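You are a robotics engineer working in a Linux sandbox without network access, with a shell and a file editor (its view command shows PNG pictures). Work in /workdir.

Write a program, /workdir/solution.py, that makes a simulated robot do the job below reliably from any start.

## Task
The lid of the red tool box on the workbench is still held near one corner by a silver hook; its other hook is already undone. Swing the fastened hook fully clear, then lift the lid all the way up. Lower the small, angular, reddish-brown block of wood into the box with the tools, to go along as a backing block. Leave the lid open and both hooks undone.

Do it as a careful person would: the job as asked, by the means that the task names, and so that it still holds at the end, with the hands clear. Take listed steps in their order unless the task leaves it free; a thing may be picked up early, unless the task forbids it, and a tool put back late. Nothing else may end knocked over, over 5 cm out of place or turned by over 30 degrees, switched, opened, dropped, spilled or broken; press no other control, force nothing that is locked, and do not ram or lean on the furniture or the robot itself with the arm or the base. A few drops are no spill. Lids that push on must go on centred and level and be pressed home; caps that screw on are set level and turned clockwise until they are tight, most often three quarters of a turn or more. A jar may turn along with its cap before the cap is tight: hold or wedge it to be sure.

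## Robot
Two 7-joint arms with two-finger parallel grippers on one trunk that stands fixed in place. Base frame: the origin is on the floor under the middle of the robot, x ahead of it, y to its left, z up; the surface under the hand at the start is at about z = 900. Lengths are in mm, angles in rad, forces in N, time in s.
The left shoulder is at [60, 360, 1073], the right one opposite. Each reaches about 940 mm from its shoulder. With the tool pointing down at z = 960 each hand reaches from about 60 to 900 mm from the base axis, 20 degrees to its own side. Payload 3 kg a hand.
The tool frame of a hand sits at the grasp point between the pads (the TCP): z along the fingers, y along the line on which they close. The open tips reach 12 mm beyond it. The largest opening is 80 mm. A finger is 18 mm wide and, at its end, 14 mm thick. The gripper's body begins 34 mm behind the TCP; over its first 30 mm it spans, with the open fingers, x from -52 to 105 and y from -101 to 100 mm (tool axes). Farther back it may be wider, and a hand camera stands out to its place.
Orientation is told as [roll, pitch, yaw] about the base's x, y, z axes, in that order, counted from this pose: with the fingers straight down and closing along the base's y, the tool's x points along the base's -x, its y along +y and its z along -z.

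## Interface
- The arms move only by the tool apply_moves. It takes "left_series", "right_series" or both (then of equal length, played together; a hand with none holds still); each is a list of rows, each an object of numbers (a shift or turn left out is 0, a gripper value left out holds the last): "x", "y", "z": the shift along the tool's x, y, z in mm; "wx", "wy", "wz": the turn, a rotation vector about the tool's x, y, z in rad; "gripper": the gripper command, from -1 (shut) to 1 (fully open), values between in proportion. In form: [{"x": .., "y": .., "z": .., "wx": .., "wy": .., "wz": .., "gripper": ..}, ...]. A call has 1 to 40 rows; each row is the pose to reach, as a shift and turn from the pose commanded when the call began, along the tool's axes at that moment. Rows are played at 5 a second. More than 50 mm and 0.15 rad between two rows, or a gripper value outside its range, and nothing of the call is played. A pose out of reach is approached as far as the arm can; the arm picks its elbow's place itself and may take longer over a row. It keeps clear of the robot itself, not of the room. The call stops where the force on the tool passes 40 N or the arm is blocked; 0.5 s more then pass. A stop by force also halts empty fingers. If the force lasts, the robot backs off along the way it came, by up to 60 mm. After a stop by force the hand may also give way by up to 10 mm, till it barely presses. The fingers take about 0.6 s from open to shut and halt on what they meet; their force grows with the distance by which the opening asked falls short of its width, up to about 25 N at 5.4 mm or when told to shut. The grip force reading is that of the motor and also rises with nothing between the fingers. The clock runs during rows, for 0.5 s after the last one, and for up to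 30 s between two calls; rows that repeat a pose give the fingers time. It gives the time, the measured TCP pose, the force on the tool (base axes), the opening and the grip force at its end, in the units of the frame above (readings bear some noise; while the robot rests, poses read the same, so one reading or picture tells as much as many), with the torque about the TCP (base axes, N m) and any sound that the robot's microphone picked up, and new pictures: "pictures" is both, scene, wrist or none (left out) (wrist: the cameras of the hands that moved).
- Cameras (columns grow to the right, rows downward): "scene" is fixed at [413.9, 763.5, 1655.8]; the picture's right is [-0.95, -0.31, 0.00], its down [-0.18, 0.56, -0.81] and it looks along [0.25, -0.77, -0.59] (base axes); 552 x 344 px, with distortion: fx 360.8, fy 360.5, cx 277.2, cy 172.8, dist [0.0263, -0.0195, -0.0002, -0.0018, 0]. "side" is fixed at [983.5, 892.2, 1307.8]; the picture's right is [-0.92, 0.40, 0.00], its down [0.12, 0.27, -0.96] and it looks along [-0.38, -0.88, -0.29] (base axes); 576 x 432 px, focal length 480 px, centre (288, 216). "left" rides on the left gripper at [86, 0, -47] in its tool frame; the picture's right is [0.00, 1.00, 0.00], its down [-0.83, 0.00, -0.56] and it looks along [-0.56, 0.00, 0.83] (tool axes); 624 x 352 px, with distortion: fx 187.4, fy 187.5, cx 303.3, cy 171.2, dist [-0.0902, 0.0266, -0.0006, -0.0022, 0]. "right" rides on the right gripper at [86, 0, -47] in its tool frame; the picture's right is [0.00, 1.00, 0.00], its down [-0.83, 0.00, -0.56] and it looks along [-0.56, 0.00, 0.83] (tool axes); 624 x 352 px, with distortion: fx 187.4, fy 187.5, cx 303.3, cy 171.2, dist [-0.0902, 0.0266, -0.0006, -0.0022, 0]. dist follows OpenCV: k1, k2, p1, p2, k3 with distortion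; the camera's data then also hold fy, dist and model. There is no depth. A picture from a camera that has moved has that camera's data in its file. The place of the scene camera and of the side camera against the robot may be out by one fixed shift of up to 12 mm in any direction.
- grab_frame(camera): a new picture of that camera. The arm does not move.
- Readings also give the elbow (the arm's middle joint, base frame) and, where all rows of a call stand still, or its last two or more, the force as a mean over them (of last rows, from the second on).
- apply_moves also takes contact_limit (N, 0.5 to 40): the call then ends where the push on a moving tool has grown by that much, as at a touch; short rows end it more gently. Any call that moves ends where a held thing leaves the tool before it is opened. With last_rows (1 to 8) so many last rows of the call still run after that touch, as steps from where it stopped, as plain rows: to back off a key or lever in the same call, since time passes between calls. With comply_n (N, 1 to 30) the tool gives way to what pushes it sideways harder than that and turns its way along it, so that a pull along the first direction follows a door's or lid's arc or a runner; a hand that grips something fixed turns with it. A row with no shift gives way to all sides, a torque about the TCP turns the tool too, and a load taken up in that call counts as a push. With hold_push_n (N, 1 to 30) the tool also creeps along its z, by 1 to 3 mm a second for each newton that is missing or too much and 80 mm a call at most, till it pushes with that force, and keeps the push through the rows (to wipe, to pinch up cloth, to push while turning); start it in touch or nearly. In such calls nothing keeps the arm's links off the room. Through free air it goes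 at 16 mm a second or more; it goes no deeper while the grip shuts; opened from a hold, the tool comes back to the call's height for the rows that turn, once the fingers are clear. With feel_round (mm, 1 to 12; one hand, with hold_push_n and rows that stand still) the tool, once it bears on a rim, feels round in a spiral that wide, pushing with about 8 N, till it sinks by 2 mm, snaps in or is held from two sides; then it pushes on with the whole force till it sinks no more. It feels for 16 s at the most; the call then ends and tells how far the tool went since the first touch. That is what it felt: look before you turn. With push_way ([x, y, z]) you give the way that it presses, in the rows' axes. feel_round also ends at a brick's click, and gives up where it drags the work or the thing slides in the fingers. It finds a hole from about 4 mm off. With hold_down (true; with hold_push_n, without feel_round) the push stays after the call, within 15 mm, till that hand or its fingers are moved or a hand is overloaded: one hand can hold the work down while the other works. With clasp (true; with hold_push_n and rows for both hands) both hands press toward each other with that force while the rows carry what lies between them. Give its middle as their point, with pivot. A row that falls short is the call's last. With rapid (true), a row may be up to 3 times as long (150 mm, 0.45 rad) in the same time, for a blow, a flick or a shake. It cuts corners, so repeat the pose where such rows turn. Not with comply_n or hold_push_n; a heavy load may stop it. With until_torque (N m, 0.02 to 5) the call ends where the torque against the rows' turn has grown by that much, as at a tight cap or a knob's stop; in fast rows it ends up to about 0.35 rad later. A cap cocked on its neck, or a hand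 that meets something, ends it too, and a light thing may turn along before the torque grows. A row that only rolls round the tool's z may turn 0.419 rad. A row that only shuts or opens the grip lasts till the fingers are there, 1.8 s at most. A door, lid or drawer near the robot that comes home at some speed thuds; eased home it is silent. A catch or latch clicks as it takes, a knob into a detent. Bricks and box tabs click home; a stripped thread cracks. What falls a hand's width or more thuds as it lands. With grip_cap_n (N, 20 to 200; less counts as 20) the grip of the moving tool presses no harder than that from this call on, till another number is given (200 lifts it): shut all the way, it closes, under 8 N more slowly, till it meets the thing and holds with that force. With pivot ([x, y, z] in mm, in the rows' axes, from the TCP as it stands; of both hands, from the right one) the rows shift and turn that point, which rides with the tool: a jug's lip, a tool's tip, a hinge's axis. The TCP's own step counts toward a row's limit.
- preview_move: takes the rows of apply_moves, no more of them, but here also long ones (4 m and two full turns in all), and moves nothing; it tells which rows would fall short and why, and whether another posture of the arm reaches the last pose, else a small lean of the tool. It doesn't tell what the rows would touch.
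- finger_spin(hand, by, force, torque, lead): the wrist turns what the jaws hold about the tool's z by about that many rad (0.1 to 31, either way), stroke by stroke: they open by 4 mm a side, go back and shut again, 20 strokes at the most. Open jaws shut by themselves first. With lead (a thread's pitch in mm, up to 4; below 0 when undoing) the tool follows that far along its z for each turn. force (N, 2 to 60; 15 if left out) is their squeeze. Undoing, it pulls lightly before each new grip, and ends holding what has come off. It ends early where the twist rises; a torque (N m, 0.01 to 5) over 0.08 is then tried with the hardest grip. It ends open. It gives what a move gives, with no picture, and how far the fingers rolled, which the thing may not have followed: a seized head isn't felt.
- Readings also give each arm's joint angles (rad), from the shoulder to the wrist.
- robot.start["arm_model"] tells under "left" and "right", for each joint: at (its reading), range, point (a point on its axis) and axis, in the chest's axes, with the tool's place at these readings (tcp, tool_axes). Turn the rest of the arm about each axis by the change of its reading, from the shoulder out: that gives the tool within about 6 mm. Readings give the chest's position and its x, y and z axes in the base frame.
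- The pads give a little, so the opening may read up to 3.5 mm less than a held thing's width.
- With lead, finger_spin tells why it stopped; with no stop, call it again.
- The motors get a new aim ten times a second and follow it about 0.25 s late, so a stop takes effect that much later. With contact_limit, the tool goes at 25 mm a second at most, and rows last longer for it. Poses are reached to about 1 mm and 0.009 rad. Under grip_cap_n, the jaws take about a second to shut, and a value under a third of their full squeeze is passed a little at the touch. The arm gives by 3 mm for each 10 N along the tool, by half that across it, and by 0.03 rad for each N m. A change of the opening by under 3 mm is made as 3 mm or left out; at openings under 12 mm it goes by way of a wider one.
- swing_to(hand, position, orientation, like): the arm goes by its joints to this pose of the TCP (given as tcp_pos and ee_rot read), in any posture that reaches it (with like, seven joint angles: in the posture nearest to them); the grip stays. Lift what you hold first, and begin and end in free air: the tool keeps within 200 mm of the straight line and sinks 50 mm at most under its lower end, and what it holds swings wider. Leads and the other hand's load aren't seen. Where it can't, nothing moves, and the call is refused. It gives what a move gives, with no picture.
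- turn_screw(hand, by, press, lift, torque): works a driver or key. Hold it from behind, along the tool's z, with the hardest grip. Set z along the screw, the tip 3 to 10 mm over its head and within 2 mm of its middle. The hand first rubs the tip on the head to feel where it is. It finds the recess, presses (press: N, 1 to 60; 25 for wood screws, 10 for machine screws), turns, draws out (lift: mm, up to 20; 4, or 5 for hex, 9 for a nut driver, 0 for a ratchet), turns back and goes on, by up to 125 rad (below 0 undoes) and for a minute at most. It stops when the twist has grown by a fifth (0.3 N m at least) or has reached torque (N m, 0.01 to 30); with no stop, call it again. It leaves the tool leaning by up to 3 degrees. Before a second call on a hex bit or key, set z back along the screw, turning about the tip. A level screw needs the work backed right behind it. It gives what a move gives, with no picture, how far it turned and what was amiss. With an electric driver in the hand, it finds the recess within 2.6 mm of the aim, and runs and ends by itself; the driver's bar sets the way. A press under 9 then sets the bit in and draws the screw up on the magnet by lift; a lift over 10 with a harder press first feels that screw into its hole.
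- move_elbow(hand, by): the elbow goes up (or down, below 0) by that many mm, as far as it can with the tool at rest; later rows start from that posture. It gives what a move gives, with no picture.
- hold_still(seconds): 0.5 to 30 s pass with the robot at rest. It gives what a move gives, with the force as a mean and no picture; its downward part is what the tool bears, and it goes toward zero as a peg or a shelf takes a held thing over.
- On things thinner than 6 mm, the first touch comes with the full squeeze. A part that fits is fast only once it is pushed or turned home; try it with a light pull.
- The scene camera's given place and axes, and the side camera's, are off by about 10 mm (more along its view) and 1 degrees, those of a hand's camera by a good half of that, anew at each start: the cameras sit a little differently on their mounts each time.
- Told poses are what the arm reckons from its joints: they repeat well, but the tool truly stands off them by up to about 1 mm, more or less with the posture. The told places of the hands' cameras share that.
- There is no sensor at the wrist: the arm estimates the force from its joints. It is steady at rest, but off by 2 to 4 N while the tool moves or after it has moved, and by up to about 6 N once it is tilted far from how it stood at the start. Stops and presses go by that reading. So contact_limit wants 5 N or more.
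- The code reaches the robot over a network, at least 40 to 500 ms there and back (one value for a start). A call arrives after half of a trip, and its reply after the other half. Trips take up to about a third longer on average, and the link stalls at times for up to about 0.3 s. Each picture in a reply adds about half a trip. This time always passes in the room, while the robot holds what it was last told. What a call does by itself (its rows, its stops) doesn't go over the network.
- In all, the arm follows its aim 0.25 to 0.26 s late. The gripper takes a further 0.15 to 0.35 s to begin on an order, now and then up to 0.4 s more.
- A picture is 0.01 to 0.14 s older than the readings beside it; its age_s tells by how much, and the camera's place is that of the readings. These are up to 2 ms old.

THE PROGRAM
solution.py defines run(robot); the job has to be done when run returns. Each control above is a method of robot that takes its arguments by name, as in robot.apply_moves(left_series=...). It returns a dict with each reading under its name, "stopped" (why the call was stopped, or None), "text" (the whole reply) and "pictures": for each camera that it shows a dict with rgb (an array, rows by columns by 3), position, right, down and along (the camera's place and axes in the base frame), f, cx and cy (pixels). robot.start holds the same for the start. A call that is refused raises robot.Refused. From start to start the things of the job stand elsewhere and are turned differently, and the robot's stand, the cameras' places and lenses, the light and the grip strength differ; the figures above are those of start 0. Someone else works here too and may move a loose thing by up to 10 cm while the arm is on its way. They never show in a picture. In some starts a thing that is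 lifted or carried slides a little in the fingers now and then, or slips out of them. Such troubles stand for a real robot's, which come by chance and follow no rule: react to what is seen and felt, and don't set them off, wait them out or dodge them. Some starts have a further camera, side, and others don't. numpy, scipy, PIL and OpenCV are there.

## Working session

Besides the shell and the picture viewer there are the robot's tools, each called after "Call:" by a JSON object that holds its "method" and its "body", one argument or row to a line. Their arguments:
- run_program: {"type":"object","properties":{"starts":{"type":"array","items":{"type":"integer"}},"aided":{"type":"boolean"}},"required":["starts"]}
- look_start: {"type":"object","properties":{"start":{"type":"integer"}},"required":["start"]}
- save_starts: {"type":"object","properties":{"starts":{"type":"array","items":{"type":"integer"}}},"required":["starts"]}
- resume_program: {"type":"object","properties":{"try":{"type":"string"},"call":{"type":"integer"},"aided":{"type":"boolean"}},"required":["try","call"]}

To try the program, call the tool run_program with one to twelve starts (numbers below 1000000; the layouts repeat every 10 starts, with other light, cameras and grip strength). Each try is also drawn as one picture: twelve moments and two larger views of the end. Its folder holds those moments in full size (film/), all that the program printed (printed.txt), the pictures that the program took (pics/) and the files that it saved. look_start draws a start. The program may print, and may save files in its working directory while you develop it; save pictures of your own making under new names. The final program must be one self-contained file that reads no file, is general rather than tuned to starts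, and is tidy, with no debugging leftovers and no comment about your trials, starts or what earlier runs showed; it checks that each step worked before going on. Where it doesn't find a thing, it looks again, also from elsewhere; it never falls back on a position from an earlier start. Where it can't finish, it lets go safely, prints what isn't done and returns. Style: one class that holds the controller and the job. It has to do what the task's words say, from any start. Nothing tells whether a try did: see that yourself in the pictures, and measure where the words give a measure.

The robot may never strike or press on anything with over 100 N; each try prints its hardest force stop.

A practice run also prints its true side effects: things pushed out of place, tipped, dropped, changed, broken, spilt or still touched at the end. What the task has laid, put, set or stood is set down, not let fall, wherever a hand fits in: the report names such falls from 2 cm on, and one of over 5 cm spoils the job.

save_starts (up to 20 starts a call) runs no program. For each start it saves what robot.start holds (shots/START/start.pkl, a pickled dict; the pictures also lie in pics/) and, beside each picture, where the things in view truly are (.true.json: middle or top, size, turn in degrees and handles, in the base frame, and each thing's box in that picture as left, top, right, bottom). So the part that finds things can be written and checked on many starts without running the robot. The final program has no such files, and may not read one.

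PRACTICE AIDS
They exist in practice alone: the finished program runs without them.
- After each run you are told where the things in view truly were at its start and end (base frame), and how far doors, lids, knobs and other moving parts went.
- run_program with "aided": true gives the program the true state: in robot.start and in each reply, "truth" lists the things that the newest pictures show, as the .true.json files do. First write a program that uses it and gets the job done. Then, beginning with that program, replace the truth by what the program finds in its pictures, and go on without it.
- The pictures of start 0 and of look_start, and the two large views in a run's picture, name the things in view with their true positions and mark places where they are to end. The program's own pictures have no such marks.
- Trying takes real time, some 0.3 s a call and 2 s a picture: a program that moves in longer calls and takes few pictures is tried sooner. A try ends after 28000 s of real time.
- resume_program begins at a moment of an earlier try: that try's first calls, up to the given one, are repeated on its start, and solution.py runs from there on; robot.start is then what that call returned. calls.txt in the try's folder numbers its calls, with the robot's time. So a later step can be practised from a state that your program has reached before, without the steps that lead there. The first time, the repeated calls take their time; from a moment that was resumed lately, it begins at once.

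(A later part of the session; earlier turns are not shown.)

View /tmp/m.png

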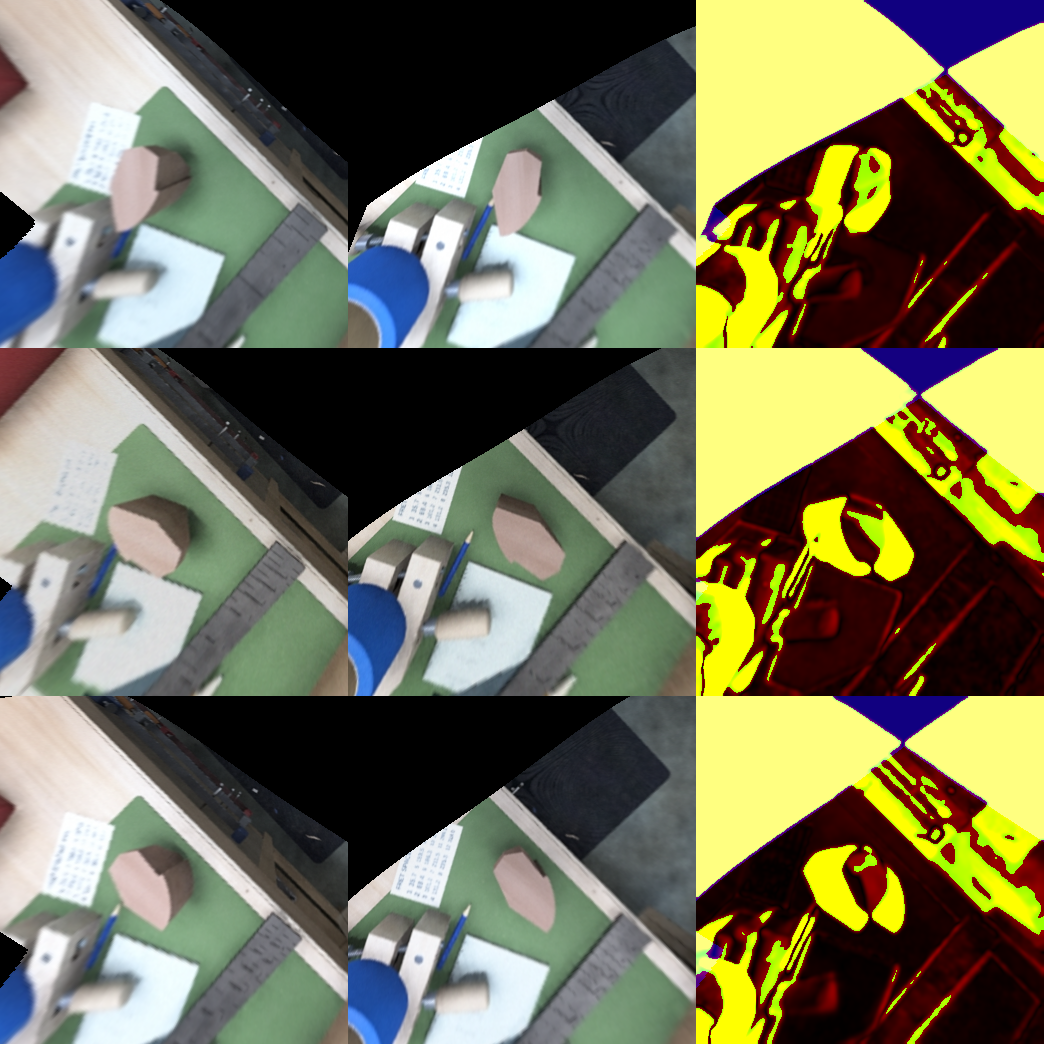

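```bash
cd /workdir; wc -l src/*.py; cat dev/build.sh; cat src/a_geo.py src/c_vis.py
```

```text
  146 src/a_geo.py
  175 src/c_vis.py
   77 src/d_fit.py
  160 src/d_gblock.py
  101 src/d_plan.py
  565 src/e_job.py
 1224 total
#!/bin/bash
# build.sh final | dev [extra.py]
cd /workdir; cat src/[a-e]_*.py > solution.py
if [ "$1" = dev ]; then python3 - "$2" <<'P'
import sys
s=open('/workdir/dev/dbg.py').read()
if sys.argv[1]: s=s.replace('#EXTRA',open(sys.argv[1]).read())
open('/workdir/solution.py','a').write(s)
P
fi
python3 -c "import solution"
"""Undo the tool box's hook, open its lid and set the wooden block inside.

Lengths are in mm, angles in degrees and poses are 4 x 4 matrices. The box frame lies on the
bench under the middle of the box, with x from the hooks to the hinge, y to the left and z up.
"""
import itertools
import math
from collections import namedtuple
from types import SimpleNamespace

import cv2
import numpy as np
from scipy import ndimage
from scipy.optimize import minimize
from scipy.spatial import ConvexHull
from scipy.spatial.transform import Rotation

X, Y, Z = np.eye(3)
inv, norm = np.linalg.inv, np.linalg.norm


# ---------------------------------------------------------------- geometry

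def shift(x, y, z):
    pose = np.eye(4)
    pose[:3, 3] = x, y, z
    return pose


def turn(vector):
    """The turn by a rotation vector in degrees."""
    pose = np.eye(4)
    pose[:3, :3] = cv2.Rodrigues(np.radians(np.asarray(vector, float)))[0]
    return pose


def turn_of(pose):
    return np.degrees(Rotation.from_matrix(pose[:3, :3]).as_rotvec())


def nudge(values):
    """The pose of six values: a shift and a rotation vector."""
    return shift(*values[:3]) @ turn(values[3:6])


def moved(pose, points):
    return np.asarray(points, float) @ pose[:3, :3].T + pose[:3, 3]


def gap(one, other):
    """Distance and angle between two poses."""
    return norm(one[:3, 3] - other[:3, 3]), norm(turn_of(inv(one) @ other))


def aim(point, heading=0, pitch=0, tip=(0, 0, 0)):
    """Tool pose with its point `tip` at `point`, pitched from straight down toward `heading`."""
    return (shift(*point) @ turn(Z * heading) @ turn(Y * (180 - pitch))
            @ shift(*-np.asarray(tip, float)))


def raised(pose, height):
    """The pose, lifted to this height if it is lower."""
    return shift(0, 0, max(0, height - pose[2, 3])) @ pose


def cuboid(low, high):
    return np.array(list(itertools.product(*zip(low, high))), float)


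def casing(half_x, half_y, rings, radius=6.5):
    """Points on a box with rounded corners; each ring is a height and how far it is set in."""
    return np.array([(x * (half_x - radius + (radius - inset) * math.cos(angle)),
                      y * (half_y - radius + (radius - inset) * math.sin(angle)), z)
                     for x, y in itertools.product((-1, 1), repeat=2)
                     for angle in np.radians((0, 45, 90)) for z, inset in rings])


def pin(front, back, radius):
    """Points on the two ends of a cylinder along x."""
    angles = np.linspace(0, 2 * math.pi, 16, endpoint=False)
    return np.array([(x, radius * math.cos(a), radius * math.sin(a))
                     for x in (front, back) for a in angles])


def lattice(*spans):
    """All points of a grid, from one list of values for each axis."""
    return np.stack(np.meshgrid(*spans, indexing='ij'), -1).astype(float)


# ---------------------------------------------------------------- the robot and the things

HANDS = ('left', 'right')
BENCH_Z = 900
CLUTTER = 105
LOOKOUTS = [('left', 0), ('right', 15), ('left', -25), ('right', -10)]
CAMERA = np.array([86, 0, -47])
WRIST = (88, 207)
FULL_STRETCH = 712
FINGER_CORNER = (-9, 0, 12)
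FINGER_END = (0, 0, 9.5)
HAND = np.vstack([
    lattice(np.linspace(-52, 105, 8), np.linspace(-101, 101, 9), np.linspace(-114, -34, 9)).reshape(-1, 3),
    lattice((-9, 9), (-56, 56), (-20, -4, 12)).reshape(-1, 3)])

BODY = casing(112.5, 179.8, [(0.8, 3.5), (1.8, 1), (4.3, 0), (116, 0)])
LID = casing(113.4, 181, [(116, 0), (152.7, 0), (154.7, 0.8), (155.5, 2.8)])
HINGE = shift(115, 0, 115)
LID_OPEN = 105
HOOK_YS = (-100, 100)
HOOK_Z, HOOK_OPEN = 90, 80
HOOK = [pin(-122.4, -113, 8), cuboid((-121, -13.2, -6.3), (-120, -5.4, 51.3)),
        cuboid((-121, -13.2, 44.8), (-120, 9.4, 51.3))]
FRONT_X, PEG_Z = -113, 130
INSIDE = np.array([110, 177])
FLOOR_Z, RIM_Z = 4, 115

BLOCK_TOP = np.array([(x, y, 61) for x, y in [
    (-47.5, 23.2), (5, 28.8), (8, 27.4), (44.3, 10.8), (47, -11), (33.4, -27.8), (8, -26.3),
    (-5.8, -25.5), (-20, -17.5), (-30, -9.5), (-38, -1), (-44, 8.5), (-46.5, 16)]])
BLOCK_UNDERSIDE = np.array([(x, y, max(0, (x - 8) / 0.88)) for x, y, _ in BLOCK_TOP])
BLOCK = np.vstack([BLOCK_TOP, BLOCK_UNDERSIDE])
BLOCK_MIDDLE = np.array([-4, 2, 34])
SPOKES = np.array([[math.cos(a), math.sin(a)] for a in np.radians(range(0, 360, 12))]).T
LYING, LEANING, SETTLED = np.array([(20, 20, 2, 0.2, 0.2, 15), (20, 20, 10, 15, 15, 15), (8, 8, 1, 0.3, 0.3, 8)])


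def lid_pose(angle):
    return HINGE @ turn(Y * angle) @ inv(HINGE)


def box_solids(lid_angle=0):
    return [BODY, moved(lid_pose(lid_angle), LID)]


def hook_solids(y, angle):
    return [moved(shift(0, y, HOOK_Z) @ turn(X * angle), solid) for solid in HOOK]


def hand_solids(opening):
    """The parts of a hand that its own camera sees, with a margin, in the tool frame."""
    inner = opening / 2 - 1
    finger = np.vstack([cuboid((-12, inner, -10), (12, inner + 19, 15)),
                        cuboid((-14, inner, -40), (16, inner + 34, -30))])
    return [finger, finger * (1, -1, 1), cuboid((-30, -105, -60), (30, 105, -31))]


# ---------------------------------------------------------------- pictures

def redness(rgb):
    """High on red paint and low on wood, orange, steel and grey, whatever the brightness."""
    red, green, blue = np.moveaxis(rgb, -1, 0)
    return (red - green - np.maximum(green - blue, 0)) / (red + green + blue + 30)


def project(view, points):
    """Pixels of points in the camera's frame."""
    x, y = np.moveaxis(points[..., :2] / np.maximum(points[..., 2:], 1), -1, 0)
    k1, k2, p1, p2, k3 = view.dist
    r2 = np.minimum(x * x + y * y, 1.4 * ((view.centre / view.focal) ** 2).sum())
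    gain = 1 + r2 * (k1 + r2 * (k2 + r2 * k3))
    bent = np.stack([x * gain + 2 * p1 * x * y + p2 * (r2 + 2 * x * x),
                     y * gain + 2 * p2 * x * y + p1 * (r2 + 2 * y * y)], -1)
    return bent * view.focal + view.centre


def unbend(view, pixels):
    """Rays through these pixels, in the camera's frame and one unit deep."""
    lens = np.array([[view.focal[0], 0, view.centre[0]], [0, view.focal[1], view.centre[1]], Z])
    flat = cv2.undistortPoints(np.asarray(pixels, float).reshape(-1, 1, 2), lens, view.dist)[:, 0]
    return np.column_stack([flat, np.ones(len(flat))])


def cast(view, pixels, height):
    """Where the rays through these pixels meet a level plane."""
    rays = unbend(view, pixels) @ view.pose[:3, :3].T
    return view.pose[:3, 3] + rays * (height - view.pose[2, 3]) / np.minimum(rays[:, 2:], -1e-3)


def sample(image, pixels, outside=0):
    """Values of a picture, of one or three channels, between its pixels."""
    if image.ndim == 3:
        return np.stack([sample(image[..., c], pixels, outside) for c in range(3)], -1)
    return ndimage.map_coordinates(image, [pixels[..., 1], pixels[..., 0]], float, 1, cval=outside)


def rim(view, pose, solid, spacing, near=12):
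    """Points along the outline of a convex solid at `pose`, their pixels and outward normals."""
    to_camera = inv(view.pose) @ pose
    depth = moved(to_camera, solid)[:, 2]
    ahead = depth > near
    if not ahead.any():
        return np.zeros((0, 3)), np.zeros((0, 2)), np.zeros((0, 2))
    share = ((depth[ahead, None] - near) / (depth[ahead, None] - depth[~ahead]))[..., None]
    cut = solid[ahead, None] * (1 - share) + solid[~ahead] * share
    solid = np.vstack([solid[ahead], cut.reshape(-1, 3)])
    seen = moved(to_camera, solid)
    flat = seen[:, :2] / seen[:, 2:]
    order = cv2.convexHull(flat.astype(np.float32), returnPoints=False).ravel()
    order = np.append(order, order[0])
    way = np.append(0, np.cumsum(norm(np.diff(flat[order], axis=0), axis=1)))
    count = int(np.clip(way[-1] * view.focal[0] / spacing, 8, 2000))
    place = np.interp((np.arange(count) + 0.5) / count * way[-1], way, np.arange(len(way)))
    first, second = order[place.astype(int)], order[place.astype(int) + 1]
    near_part, far_part = place % 1 * seen[first, 2], (1 - place % 1) * seen[second, 2]
    edges = solid[second] - solid[first]
    points = solid[first] + edges * (near_part / (near_part + far_part))[:, None]
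    pixels = project(view, moved(to_camera, points))
    along = project(view, moved(to_camera, points + 1e-3 * edges)) - pixels
    return points, pixels, along[:, ::-1] * (1, -1) / (norm(along, axis=1, keepdims=True) + 1e-12)


def cover(view, pose, solids):
    """Mask of the pixels that these solids cover."""
    mask = np.zeros(view.rgb.shape[:2], np.uint8)
    for solid in solids:
        pixels = rim(view, pose, solid, 3)[1]
        if len(pixels):
            cv2.fillPoly(mask, [np.round(pixels.clip(-9999, 9999) * 16).astype(np.int32)], 1, shift=4)
    return mask > 0


def outline(view, pose, solids, spacing):
    """Like rim, for the visible outline of several solids together."""
    points, pixels, normals = map(np.vstack, zip(*(rim(view, pose, s, spacing) for s in solids)))
    keep = sample(view.clear, pixels) > 0.99
    if len(solids) > 1:
        keep &= sample(cover(view, pose, solids), pixels + 2.5 * normals) < 0.5
    return points[keep], pixels[keep], normals[keep]


def edge_offsets(view, pixels, normals):
    """Sub-pixel offsets along the normals at which the colours of the two sides are half mixed."""
    colours = sample(view.rgb, pixels[:, None] + normals[:, None] * np.linspace(-2.5, 2.5, 21)[:, None])
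    inner, outer = colours[:, :2].mean(1, keepdims=True), colours[:, -2:].mean(1, keepdims=True)
    mix = ((colours - inner) * (outer - inner)).sum(-1) / (((outer - inner) ** 2).sum(-1) + 1e-6)
    return (0.5 - mix.clip(0, 1).mean(1)) * 5.25


def paint_edges(view, pose, solids, reach, red_inside=True):
    """Points on the outline of solids, each with the border of red paint found within reach."""
    points, pixels, normals = outline(view, pose, solids, 5 if red_inside else 3)
    steps = np.arange(-reach, reach + 0.1, 0.5)
    line = pixels[:, None] + normals[:, None] * steps[:, None]
    drop = sample(view.red, line - 1.5 * normals[:, None]) - sample(view.red, line + 1.5 * normals[:, None])
    drop *= sample(view.clear, line) * (1 if red_inside else -1)
    found = pixels + normals * steps[drop.argmax(1), None]
    found += normals * edge_offsets(view, found, normals)[:, None]
    keep = drop.max(1) > 0.07
    return points[keep], found[keep], normals[keep]


def misses(view, pose, edges, mount=np.eye(4)):
    """How many pixels the model's outline lies outside the edges that were found."""
    points, found, normals = edges
    return ((project(view, moved(inv(view.pose @ mount) @ pose, points)) - found) * normals).sum(1)


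def paint_overlap(views, pose, solids):
    """From 0 to 1, how well the solids at this pose agree with the red in the pictures."""
    both = either = 0
    for view in views:
        model = cover(view, pose, solids) & view.clear
        weight = 1 / (view.paint.sum() + 2000)
        both += (model & view.paint).sum() * weight
        either += (model | view.paint).sum() * weight
    return both / max(either, 1e-9)


def climb(score, start, steps, rounds=80):
    """The nearby values with the highest score, and that score."""
    simplex = np.vstack([start, start + np.diag(steps)])
    best = minimize(lambda values: -score(values), start, method='Nelder-Mead',
                    options=dict(initial_simplex=simplex, maxfev=rounds, xatol=0.3, fatol=1))
    return best.x, -best.fun


def on_bench(values):
    return shift(values[0], values[1], BENCH_Z) @ turn(Z * values[2])


def search_box(views, lid_angle=0):
    """Rough pose of the box from the red in the pictures, and how well it agrees with them."""
    solids = box_solids(lid_angle)
    def score(values):
        return paint_overlap(views, on_bench(values), solids)

    seeds = []
    for view in views:
        if view.paint.sum() > 500:
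            middle = np.median(cast(view, np.argwhere(view.paint)[::20, ::-1], BENCH_Z + 120), axis=0)
            seeds += [np.array([*middle[:2], heading]) for heading in range(-180, 180, 20)]
    if not seeds:
        return None, 0
    found = [climb(score, seed, (25, 25, 10), 120) for seed in sorted(seeds, key=score)[-4:]]
    values, agreement = max(found, key=lambda pair: pair[1])
    return on_bench(values), agreement


def lid_swing(view, box):
    return max(range(0, LID_OPEN + 1, 5), key=lambda angle: paint_overlap([view], box, box_solids(angle)))


def hook_angle(views, box, y):
    """The angle of one hook, and from 0 to 1 how much of it shows as bare steel at that angle."""
    views = [view for view in views if moved(inv(box), view.pose[:3, 3])[0] < -170]
    arm = np.vstack([lattice([-121], [-9.5], np.arange(12, 49, 3)).reshape(-1, 3),
                     lattice([-121], np.arange(-6, 8, 3), [48]).reshape(-1, 3)])
    angles = np.arange(-16, 100, 2)
    shares = np.zeros(len(angles))
    total = 1e-9
    for view in views:
        points = np.stack([moved(box @ shift(0, y, HOOK_Z) @ turn(X * a), arm) for a in angles])
        pixels = project(view, moved(inv(view.pose), points))
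        if sample(view.clear, pixels).mean() > 0.9:
            red = sample(view.red, pixels)
            weight = norm(pixels[0, 0] - pixels[-1, -1]) ** 2
            shares += weight * (1 - red / max(np.median(red), 0.1)).clip(0, 1).mean(1)
            total += weight
    return np.average(angles, weights=(shares - 0.7 * shares.max()).clip(1e-9)), shares.max() / total
```

```bash
cd /workdir; cat src/e_job.py
```

```text
# ---------------------------------------------------------------- the job

class ToolBoxJob:
    """Works the two arms; a step that can't be done raises RuntimeError with the reason."""

    def __init__(self, robot):
        self.robot = robot
        self.now = dict(robot.start)
        self.greys = {camera: colour_cast(picture['rgb']) for camera, picture in robot.start['pictures'].items()}
        self.mounts = {}
        self.box = None
        self.hooks = {}
        self.lid_angle = 0
        self.stowed = False
        self.load = None
        self.snags = []
        self.margin = 4
        self.shoulder, self.wrist_middle, self.home = {}, {}, {}
        for hand in HANDS:
            arm = robot.start['arm_model'][hand]
            self.shoulder[hand] = np.add(self.now['chest position'], arm['point'][0])
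            sense = -np.sign(np.dot(arm['axis'][6], arm['tool_axes'][2]))
            self.wrist_middle[hand] = sense * math.degrees(np.mean(arm['range'][6]))
            self.home[hand] = aim(self.shoulder[hand] + (270, 0, 260))

    # ------------------------------------------------------------ moving

    def tool(self, hand):
        rotation = Rotation.from_euler('xyz', self.now[hand + '_ee_rot']).as_rotvec()
        return shift(*self.now[hand + '_tcp_pos']) @ turn(np.degrees(rotation)) @ turn(Y * 180)

    def azimuth(self, hand, point):
        away = np.subtract(point[:2], self.shoulder[hand][:2])
        return math.degrees(math.atan2(away[1], away[0]))

    def roll(self, hand, tool):
        """How far the wrist is rolled from the middle of its range at this pose."""
        heading = math.degrees(math.atan2(-tool[0, 1], tool[1, 1]))
        return (heading - self.azimuth(hand, tool[:3, 3]) - self.wrist_middle[hand] + 180) % 360 - 180

    def stretch(self, hand, tool):
        """The distance from the shoulder to the wrist at this pose."""
        x, y, z = (self.shoulder[hand] - tool[:3, 3]) @ tool[:3, :3]
        return math.hypot(math.hypot(x, y) - WRIST[0], z + WRIST[1])

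    def strain(self, hand, *tools):
        """A cost that grows toward the ends of the arm's range and is endless beyond them."""
        stretch = [self.stretch(hand, tool) for tool in tools]
        roll = max(abs(self.roll(hand, tool)) for tool in tools)
        if max(stretch) > FULL_STRETCH or min(stretch) < 280 or roll > 152:
            return math.inf
        return (max(0, (max(stretch) - FULL_STRETCH + 20) / 14, (420 - min(stretch)) / 70) ** 2
                + max(0, (roll - 125) / 27) ** 2)

    def drawn_in(self, hand, tool, stretch=FULL_STRETCH - 4):
        """The pose, shifted level toward the shoulder as far as the arm needs it."""
        step = shift(*turn(Z * self.azimuth(hand, tool[:3, 3]))[:3, 0] * -2)
        for _ in range(200):
            if self.stretch(hand, tool) <= stretch:
                break
            tool = step @ tool
        return tool

    def path(self, hand, start, poses, step):
        """Poses at most `step` apart through the given ones, turning the way the wrist allows."""
        path = []
        for end in poses:
            swing = (self.roll(hand, end) + self.azimuth(hand, end[:3, 3])
                     - self.roll(hand, start) - self.azimuth(hand, start[:3, 3]))
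            tilt = turn_of(inv(start) @ turn(Z * -swing) @ end)
            way = end[:3, 3] - start[:3, 3]
            count = math.ceil(max(norm(way) / step, (abs(swing) + norm(tilt)) / min(7.5, step / 3), 1e-3))
            for share in np.arange(1, count + 1) / count:
                pose = turn(Z * swing * share) @ start @ turn(tilt * share)
                pose[:3, 3] = start[:3, 3] + way * share
                path.append(pose)
            start = end
        return path

    def play(self, hand, path, opening=None, **options):
        """Play the poses as rows; true if nothing stopped them. Notes when a load is lost."""
        start = self.tool(hand)
        for first in range(0, len(path), 40):
            rows = []
            for pose in path[first:first + 40]:
                local = inv(start) @ pose
                values = [*local[:3, 3], *np.radians(turn_of(local))]
                rows.append(dict(zip(('x', 'y', 'z', 'wx', 'wy', 'wz'), map(float, values))))
                if opening is not None:
                    rows[-1]['gripper'] = float(np.clip(opening / 40 - 1, -1, 1))
            self.now.update(self.robot.apply_moves(**{hand + '_series': rows}, **options))
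            if self.load and (self.stopped_by('left the tool') or self.now[self.load.hand + '_opening'] < 20):
                self.load = None
                return False
            if self.now['stopped']:
                return False
            start = pose
        return True

    def stopped_by(self, words):
        return words in str(self.now['stopped'])

    def move(self, hand, *poses, step=20, **options):
        """Go in straight lines through the poses; true if nothing stopped the hand."""
        return self.play(hand, self.path(hand, self.tool(hand), poses, step), **options)

    def travel(self, hand, *poses, step=35, **options):
        """Go through free air, as near to the poses as the arm reaches."""
        path = [self.drawn_in(hand, pose) for pose in self.path(hand, self.tool(hand), poses, step)]
        return self.play(hand, path + path[-1:], **options)

    def route(self, hand, end, bulk=HAND, lowest=0):
        """Waypoints from over the hand to over `end`, as low as the box and its lid allow."""
        start = self.tool(hand)
        if self.box is None:
            return [start, end]
        lowest = max(lowest, min(start[2, 3], end[2, 3]))
        for height, aside in itertools.product(np.arange(lowest, lowest + 500, 20), (0, 60)):
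            route = [raised(start, height), raised(end, height)]
            route.insert(1, shift(*self.box[:3, 0] * -aside) @ route[1])
            if height > BENCH_Z + 420 or all(
                    room_to_box(self.box, self.lid_angle, moved(self.drawn_in(hand, pose), bulk)) > 22
                    for pose in self.path(hand, route[0], route[1:], 20)):
                break
        return route

    def go(self, hand, pose, **options):
        """Travel to a pose, over the box where that is in the way."""
        return self.travel(hand, *self.route(hand, pose), pose, **options)

    def ease(self, hand, pose, step=5, limit=7):
        """Go slowly to a pose; true if the hand got there. A touch counts once it comes twice."""
        for _ in range(4):
            before = self.tool(hand)
            if self.move(hand, pose, step=step, contact_limit=limit):
                return True
            if gap(before, self.tool(hand))[0] < 1 or not self.stopped_by('force'):
                break
        return False

    def touch(self, hand, pose, way):
        """Creep along `way` to something expected at `pose`; gives how far past that it was met."""
        self.ease(hand, shift(*way * 6) @ pose, step=1.5, limit=5)
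        return (self.tool(hand)[:3, 3] - pose[:3, 3]) @ way

    def set_fingers(self, hand, opening):
        self.play(hand, [self.tool(hand)], opening)
        return self.now[hand + '_opening']

    def park(self, hand):
        """Lift the hand clear of everything and bring it back in front of its shoulder."""
        tool, home = self.tool(hand), self.home[hand]
        if gap(tool, home)[0] > 5:
            self.travel(hand, raised(tool, home[2, 3] - 30), home)

    def park_other(self, hand):
        self.park(HANDS[hand == HANDS[0]])

    # ------------------------------------------------------------ seeing

    def view(self, camera, picture):
        rgb = picture['rgb'].astype(np.float32)
        told = shift(*picture['position'])
        axes = np.column_stack([picture['right'], picture['down'], picture['along']])
        told[:3, :3] = Rotation.from_matrix(axes).as_matrix()
        view = SimpleNamespace(
            camera=camera, rgb=rgb, told=told, pose=told @ self.mounts.get(camera, np.eye(4)),
            focal=np.array([picture['f'], picture.get('fy', picture['f'])]),
            centre=np.array([picture['cx'], picture['cy']]) - 0.5,
            dist=np.array(picture.get('dist', np.zeros(5)), float),
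            grey=self.greys[camera], red=cv2.GaussianBlur(redness(rgb), (0, 0), 0.7),
            clear=np.pad(np.ones(np.subtract(rgb.shape[:2], 8), bool), 4))
        if camera in HANDS:
            view.clear &= ~cover(view, self.tool(camera), hand_solids(self.now[camera + '_opening']))
        view.paint = (view.red > 0.1) & view.clear
        return view

    def look(self, camera):
        reply = self.robot.grab_frame(camera=camera)
        self.now.update(reply)
        return self.view(camera, reply['pictures'][camera])

    def look_around(self):
        return [self.look(camera) for camera in self.greys if camera not in HANDS]

    def viewpoint(self, hand, point, heading, pitch, distance):
        """The pose at which the hand's camera sees the point from about that far."""
        ahead = CAMERA + distance * np.array([-0.45, 0, 0.89])
        return self.drawn_in(hand, aim(point, heading, pitch, ahead), FULL_STRETCH - 15)

    def look_from(self, hand, pose):
        self.park_other(hand)
        self.go(hand, pose, opening=None if self.load else 80)
        return self.look(hand)

    def look_at_box(self, hand, point, heading, pitch, distance):
        """A picture from the hand's camera; the point and the heading are in the box frame."""
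        heading += turn_of(self.box)[2]
        return self.look_from(hand, self.viewpoint(hand, moved(self.box, point), heading, pitch, distance))

    def look_out(self, hand, heading):
        """A picture of the bench from high over it."""
        point = shift(*self.shoulder[hand][:2], BENCH_Z) @ turn(Z * heading) @ [720, 0, 0, 1]
        return self.look_from(hand, self.viewpoint(hand, point[:3], heading, 0, 520))

    # ------------------------------------------------------------ the box

    def find_box(self, views):
        """Find the box roughly, looking again from other places if need be."""
        for lookout in [None, *LOOKOUTS]:
            if lookout:
                views = [self.look_out(*lookout)] + self.look_around()
            box, agreement = search_box(views, self.lid_angle)
            if agreement > 0.6:
                facing = box[:3, 3] * (1, 1, 0) if self.box is None else self.box[:3, 0]
                self.box = box if box[:3, 0] @ facing > 0 else box @ turn(Z * 180)
                return
        raise RuntimeError('the tool box was not found')

    def survey(self):
        """Look at the shut box from several sides, to measure it, its hooks and the cameras."""
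        middle = (0, 0, 100)
        stations = {
            'left': [(middle, -60, 0, 380), (middle, -30, 40, 380), ((FRONT_X, 130, 110), -30, 30, 200),
                     (middle, 5, 25, 340), (middle, 45, 5, 380)],
            'right': [(middle, 85, -5, 380), (middle, 45, 25, 380), (middle, 0, 0, 360),
                      (middle, 10, 45, 320), ((FRONT_X, -130, 110), 20, 30, 200)]}
        self.find_box([self.view(*item) for item in self.robot.start['pictures'].items()])
        for _ in range(4):
            views = [self.look_at_box('left', *station) for station in stations['left']]
            self.park('left')
            views += self.look_around()
            views += [self.look_at_box('right', *station) for station in stations['right']]
            box, _, shares = calibrate(views, self.box, {}, (32, 16, 8, 3))
            hooks = {y: hook_angle(views, box, y) for y in HOOK_YS}
            if min(share for view, share in zip(views, shares) if view.camera in HANDS) < 0.5:
                self.find_box([self.look_out('right', 15)] + self.look_around())
            elif min(seen for _, seen in hooks.values()) < 0.5:
                self.box = box @ turn(Z * 180)
            else:
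                self.hooks = {y: angle for y, (angle, _) in hooks.items()}
                self.box, self.mounts, _ = calibrate(views, box, self.hooks, (3, 2))
                return
        raise RuntimeError('the tool box and its hooks could not be measured')

    def fit_box(self, views, reaches):
        """The box's pose fitted to these pictures, and the share of its outline that fits."""
        def edges_at(view, pose, reach):
            return box_edges(view, pose, reach, self.hooks, self.lid_angle)

        box, count = refine(views, self.box, edges_at, np.array([1, 1, 0, 0, 0, 0.2]) * reaches[0], reaches)
        return box, count / (sum(len(outline(view, box, box_solids(self.lid_angle), 5)[0]) for view in views) + 1)

    def find_box_again(self, hand):
        self.travel(hand, raised(self.tool(hand), BENCH_Z + 400))
        views = [self.look_at_box(hand, (-60, 0, 100), heading, 0, 420) for heading in (-25, 25)]
        self.find_box(views + self.look_around())
        self.box, _ = self.fit_box(views, (16, 8, 4, 2))

    def box_stands(self, views):
        """True if the box is where it was measured."""
        return max(stray_paint(view, self.box, self.lid_angle) for view in views) < 0.03

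    def stand_before(self, hand, local, opening):
        """Bring the tool to a pose in the box frame and measure the box anew from there."""
        for _ in range(5):
            self.go(hand, self.box @ local, opening=opening)
            view = self.look(hand)
            before, (self.box, share) = self.box, self.fit_box([view], (8, 4, 2))
            if share < 0.5 or not self.box_stands([view]):
                self.find_box_again(hand)
            elif np.less(gap(before, self.box), (3, 1)).all():
                return
        raise RuntimeError('the tool box does not stand still')

    def feel_front(self, hand, local):
        """Touch the box's front, as expected at this pose in its frame, and correct its place."""
        self.move(hand, self.box @ shift(-7, 0, 0) @ local, step=5, contact_limit=8)
        past = self.touch(hand, self.box @ local, self.box[:3, 0])
        if abs(past) < 5:
            self.box = self.box @ shift(past, 0, 0)
        return abs(past) < 5

    def back_off(self, hand):
        self.travel(hand, shift(*self.box[:3, 0] * -30) @ self.tool(hand), step=20)

    def undo_hook(self, y, hand='right'):
        """Push the hook's shank sideways and then down with the corner of the shut fingers."""
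        def corner(out, side, z):
            return aim((FRONT_X - out, y + side, z), 0, 50, FINGER_CORNER)

        self.park_other(hand)
        for _ in range(5):
            self.stand_before(hand, corner(37, 15, 112), 0)
            if self.feel_front(hand, corner(0, 15, 112)):
                sweep = [(15, 112), (-16, 112), (-25, 103)]
                self.move(hand, *(self.box @ corner(3, *point) for point in sweep), step=3, contact_limit=12)
                self.move(hand, self.box @ corner(3, -25, 92), step=1.5, contact_limit=7)
            self.back_off(hand)
            self.travel(hand, self.box @ corner(45, 0, 165), step=20)
            angle, seen = hook_angle([self.look(hand)], self.box, y)
            if seen > 0.5:
                self.hooks[y] = angle
            if self.hooks[y] > HOOK_OPEN - 5:
                return
        raise RuntimeError('a hook did not swing clear')

    def open_lid(self, hand='right'):
        """Pinch the peg that the hook held and carry it round the hinge."""
        def pinch(angle, pitch, out=1.5):
            slant = math.radians(pitch + angle - 90)
            out += 9 * max(abs(math.sin(slant)), 0.5) + 2.2
            return lid_pose(angle) @ aim((FRONT_X - out, HOOK_YS[0], PEG_Z), 0, pitch + angle, FINGER_END)

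        self.park_other(hand)
        for _ in range(5):
            self.stand_before(hand, pinch(0, 60, 30), 24)
            if not self.feel_front(hand, pinch(0, 60, 0)):
                self.back_off(hand)
                continue
            self.move(hand, self.box @ pinch(0, 60))
            if 4 < self.set_fingers(hand, 0) < 10:
                top = LID_OPEN - 1
                last = next((pitch for pitch in range(15, 45, 5)
                             if self.stretch(hand, self.box @ pinch(top, pitch)) < FULL_STRETCH - 15), 45)
                self.play(hand, [self.box @ pinch(top * share, 60 + (last - 60) * share)
                                 for share in (1 - np.cos(np.linspace(0, math.pi, 41)[1:])) / 2])
            self.set_fingers(hand, 24)
            self.travel(hand, self.tool(hand) @ shift(0, 0, -40), step=20)
            self.travel(hand, self.box @ aim((-130, -60, 400), 0, 5), opening=80)
            view = self.look(hand)
            self.lid_angle = lid_swing(view, self.box)
            if self.lid_angle == LID_OPEN:
                self.box, _ = self.fit_box([view], (8, 4, 2))
                return
        raise RuntimeError('the lid did not come all the way up')

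    def map_tools(self, hand='right'):
        """Which cells of the box's floor, one to the mm, are taken by something."""
        view = self.look_at_box(hand, (0, 0, FLOOR_Z), 0, -15, 340)
        cells = lattice(*(np.arange(-half, half + 1) for half in INSIDE), [FLOOR_Z + 6])[:, :, 0]
        colours, seen, _ = level_map(view, self.box, cells)
        paint = redness(colours)
        taken = (paint < 0.3 * np.median(paint)) | (paint < 0.68 * ndimage.grey_closing(paint, 23))
        return ndimage.binary_dilation(ndimage.binary_opening(seen & taken), iterations=2).astype(float)

    def free_spots(self, hand='left'):
        """Costs and places of bare patches of the bench beside the box."""
        middle = moved(self.box, (-200, 120, 0))
        view = self.look_from(hand, self.viewpoint(hand, middle, self.azimuth(hand, middle), -10, 430))
        cells = lattice(np.arange(-480, 200, 4), np.arange(-300, 500, 4), [0])[:, :, 0]
        colours, seen, pixels = level_map(view, self.box, cells)
        seen &= sample(cover(view, self.box, box_solids(self.lid_angle)), pixels) == 0
        red, green, blue = np.moveaxis(colours, -1, 0)
        beside = seen & (abs(cells[..., :2]) < (160, 230)).all(-1)
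        bare = (seen & (red > 0.6 * np.percentile(red[beside], 75)) & (red > green - 10)
                & (red > blue - 12) & (redness(colours) < 0.04))
        room = 4 * ndimage.distance_transform_edt(np.pad(bare, 1))[1:-1, 1:-1]
        return [(max(0, (100 - space) / 35) ** 2, moved(self.box, cell))
                for space, cell in zip(room[::5, ::5].ravel(), cells[::5, ::5].reshape(-1, 3)) if space > 55]

    # ------------------------------------------------------------ the block

    def in_box(self, block):
        middle = moved(block, BLOCK_MIDDLE)
        return over_box(self.box, middle) and middle[2] < BENCH_Z + RIM_Z

    def nearer_hand(self, point):
        return min(HANDS, key=lambda hand: norm(point - self.shoulder[hand]))

    def examine(self, point):
        """Look at this place from two sides; gives the block's pose if it shows there."""
        point = np.array([*point[:2], BENCH_Z + 30])
        hand = self.nearer_hand(point)
        if over_box(self.box, point):
            middle = moved(inv(self.box), point).clip((-20, -100, 30), (20, 100, 30))
            return measure_block([self.look_at_box(hand, middle + side * Y, 0, -12, 280) for side in (-50, 50)])
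        views = []
        for side in (-35, 35):
            poses = (self.viewpoint(hand, point, self.azimuth(hand, point) + side, 5, far) for far in range(260, 900, 40))
            views.append(self.look_from(hand, next(
                pose for pose in poses if room_to_box(self.box, self.lid_angle, moved(pose, HAND)) > 30)))
        return measure_block(views)

    def places_to_look(self, last):
        """Where the block may be: where it was last, wherever something like it shows, in the box."""
        if last is not None:
            yield moved(last, BLOCK_MIDDLE)
        for lookout in LOOKOUTS:
            sightings = block_sightings([self.look_out(*lookout)] + self.look_around())
            yield from [sighting.point for sighting in sightings
                        if 300 < norm(sighting.point - self.shoulder[self.nearer_hand(sighting.point)]) < 1050][:2]
        yield from moved(self.box, [(0, 100, 0), (0, -100, 0)])

    def find_block(self, last):
        for point in self.places_to_look(last):
            block = self.examine(point)
            if block is not None:
                return block
        raise RuntimeError('the block was not found')

    def grip_cost(self, hand, tool):
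        """The cost of taking or leaving the block with the tool at this pose."""
        cost = self.strain(hand, tool)
        if cost < math.inf:
            least = self.margin if over_box(self.box, tool[:3, 3]) else 18
            room = room_to_box(self.box, self.lid_angle, moved(tool, HAND))
            cost += max(0, (2.5 - room / least)) ** 2 if room > least else math.inf
            cost += sum(8 for snag in self.snags if np.less(gap(snag, tool), (25, 20)).all())
        return cost

    def plan(self, block, tools, spots, detour):
        """The next carry: into the box, or to a bare spot from which the block goes in better."""
        foot = foot_of(block)
        shape = moved(inv(foot) @ block, BLOCK)
        under, weights = underside(shape)
        picks, endings, plans = [], [], []
        for grip in grips_on(shape):
            places = places_in_box(shape, under, weights, grip, tools, self.margin)
            for hand in HANDS:
                taking = self.grip_cost(hand, foot @ grip.tool)
                picks.append(Option(grip.cost + taking, hand, grip, None))
                for cost, place in places:
                    tool = self.box @ place @ grip.tool
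                    cost += grip.cost + self.strain(hand, tool, shift(0, 0, RIM_Z + 20) @ tool)
                    endings.append(Option(cost, hand, grip, None))
                    plans.append(Option(cost + taking, hand, grip, self.box @ place))
        picks, endings, plans = cheapest(picks, 8), cheapest(endings, 12), cheapest(plans, 1)
        spots = sorted(((cost + detour + norm(point - foot[:3, 3]) / 400, point) for cost, point in spots),
                       key=lambda spot: spot[0])
        for (cost, point), angle in itertools.product(spots[:60], range(0, 360, 20)):
            if not picks or not endings or plans and cost + picks[0].cost + endings[0].cost > plans[0].cost:
                break
            place = shift(*point) @ turn(Z * angle)
            cost += min(ending.cost + self.grip_cost(ending.hand, place @ ending.grip.tool) for ending in endings)
            plans = cheapest(plans + [
                Option(cost + pick.cost + self.grip_cost(pick.hand, place @ pick.grip.tool), pick.hand, pick.grip, place)
                for pick in picks if cost < math.inf], 1)
        if not plans:
            raise RuntimeError('no hand can take the block from where it lies'
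                               + (', though that is in the box' if self.in_box(block) else ''))
        cost, hand, grip, place = plans[0]
        return SimpleNamespace(hand=hand, width=grip.width, cost=cost, held=inv(foot @ grip.tool) @ block,
                               origin=block, target=place @ inv(foot) @ block)

    def pick(self, plan):
        """Close in on the block, watching it, and take it; true if it is in the hand."""
        hand, block = plan.hand, plan.origin
        self.park_other(hand)
        self.go(hand, shift(0, 0, 110) @ block @ inv(plan.held), opening=80)
        for height in (45, 0):
            view = self.look(hand)
            block = follow_block(view, block)
            if block is None or not self.box_stands([view]):
                break
            tool = self.drawn_in(hand, shift(0, 0, height) @ block @ inv(plan.held), FULL_STRETCH + (not height) * 9)
            if not self.ease(hand, tool):
                self.snags.append(block @ inv(plan.held))
                break
        else:
            if abs(self.set_fingers(hand, 0) - plan.width) < 6:
                plan.origin, self.load = block, plan
                return True
            self.snags.append(tool)
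        self.let_go(hand, 80)
        return False

    def let_go(self, hand, opening):
        """Open the fingers and draw the hand straight up."""
        self.load = None
        self.set_fingers(hand, opening)
        self.travel(hand, raised(self.tool(hand), BENCH_Z + RIM_Z + 55), step=15)

    def deliver(self, target):
        """Carry the block to the target and lower it till it stands; true if it was let go there."""
        hand, held, width = self.load.hand, self.load.held, self.load.width
        tool = target @ inv(held)
        bulk = np.vstack([HAND, moved(held, BLOCK)])
        route = self.route(hand, tool, bulk, BENCH_Z + CLUTTER + tool[2, 3] - foot_of(target)[2, 3])
        if not (self.travel(hand, route[0], step=15) and self.travel(hand, *route[1:], step=25)):
            return False
        if target is not self.load.origin and not self.box_stands([self.look(hand)] + self.look_around()):
            return False
        self.ease(hand, shift(0, 0, 8) @ tool)
        if self.load and self.tool(hand)[2, 3] - tool[2, 3] < 30 and self.touch(hand, tool, -Z) > -25 and self.load:
            self.let_go(hand, width + 18)
            return True
        if self.load:
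            self.margin += 8
        return False

    def stow_block(self):
        """Bring the block into the box, setting it down and taking it anew where that is needed."""
        tools, spots = self.map_tools(), self.free_spots()
        block, lowered = None, False
        for attempt in range(14):
            if not self.box_stands(self.look_around()):
                self.find_box_again('right')
            block = self.find_block(block)
            if lowered and self.in_box(block):
                self.stowed = True
                return
            plan = self.plan(block, tools, spots, 3 + attempt)
            if self.pick(plan):
                lowered = self.deliver(plan.target)
                if self.load:
                    self.deliver(plan.origin)
                if self.load:
                    raise RuntimeError('the block could not be set down')
                block = self.tool(plan.hand) @ plan.held
                self.let_go(plan.hand, 80)
        raise RuntimeError('the block could not be brought into the box')

    # ------------------------------------------------------------ the whole job

    def fastened(self):
        return [y for y, angle in self.hooks.items() if angle < HOOK_OPEN - 15]

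    def inspect(self, hand='right'):
        """Look at the lid and the hooks again; true if they are as they should be left."""
        view = self.look_at_box(hand, (FRONT_X, 0, 100), 0, 10, 330)
        self.lid_angle = lid_swing(view, self.box)
        self.box, _ = self.fit_box([view], (8, 4, 2))
        for y in HOOK_YS:
            angle, seen = hook_angle([view], self.box, y)
            if seen > 0.5:
                self.hooks[y] = angle
        return self.lid_angle == LID_OPEN and not self.fastened()

    def work(self):
        self.survey()
        for _ in range(3):
            for y in self.fastened():
                self.undo_hook(y)
            if self.lid_angle < LID_OPEN:
                self.open_lid()
            if not self.stowed:
                self.stow_block()
            if self.inspect():
                return
        raise RuntimeError('the lid or a hook does not stay open')

    def withdraw(self):
        """Set down what is still held, right where it is, and take both hands away."""
        if self.load:
            hand, held = self.load.hand, self.load.held
            self.ease(hand, shift(0, 0, BENCH_Z - foot_of(self.tool(hand) @ held)[2, 3]) @ self.tool(hand))
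            self.let_go(hand, 80)
        for hand in HANDS:
            self.park(hand)

    def run(self):
        try:
            self.work()
            print('Done: both hooks are undone, the lid is open and the block is in the box.')
        except (RuntimeError, self.robot.Refused) as trouble:
            steps = {'undoing the hook': not self.hooks or self.fastened(),
                     'opening the lid': self.lid_angle < LID_OPEN,
                     'lowering the block into the box': not self.stowed}
            print(f'Not done: {", ".join(step for step, left in steps.items() if left)} ({trouble}).')
        self.withdraw()


def run(robot):
    ToolBoxJob(robot).run()
```

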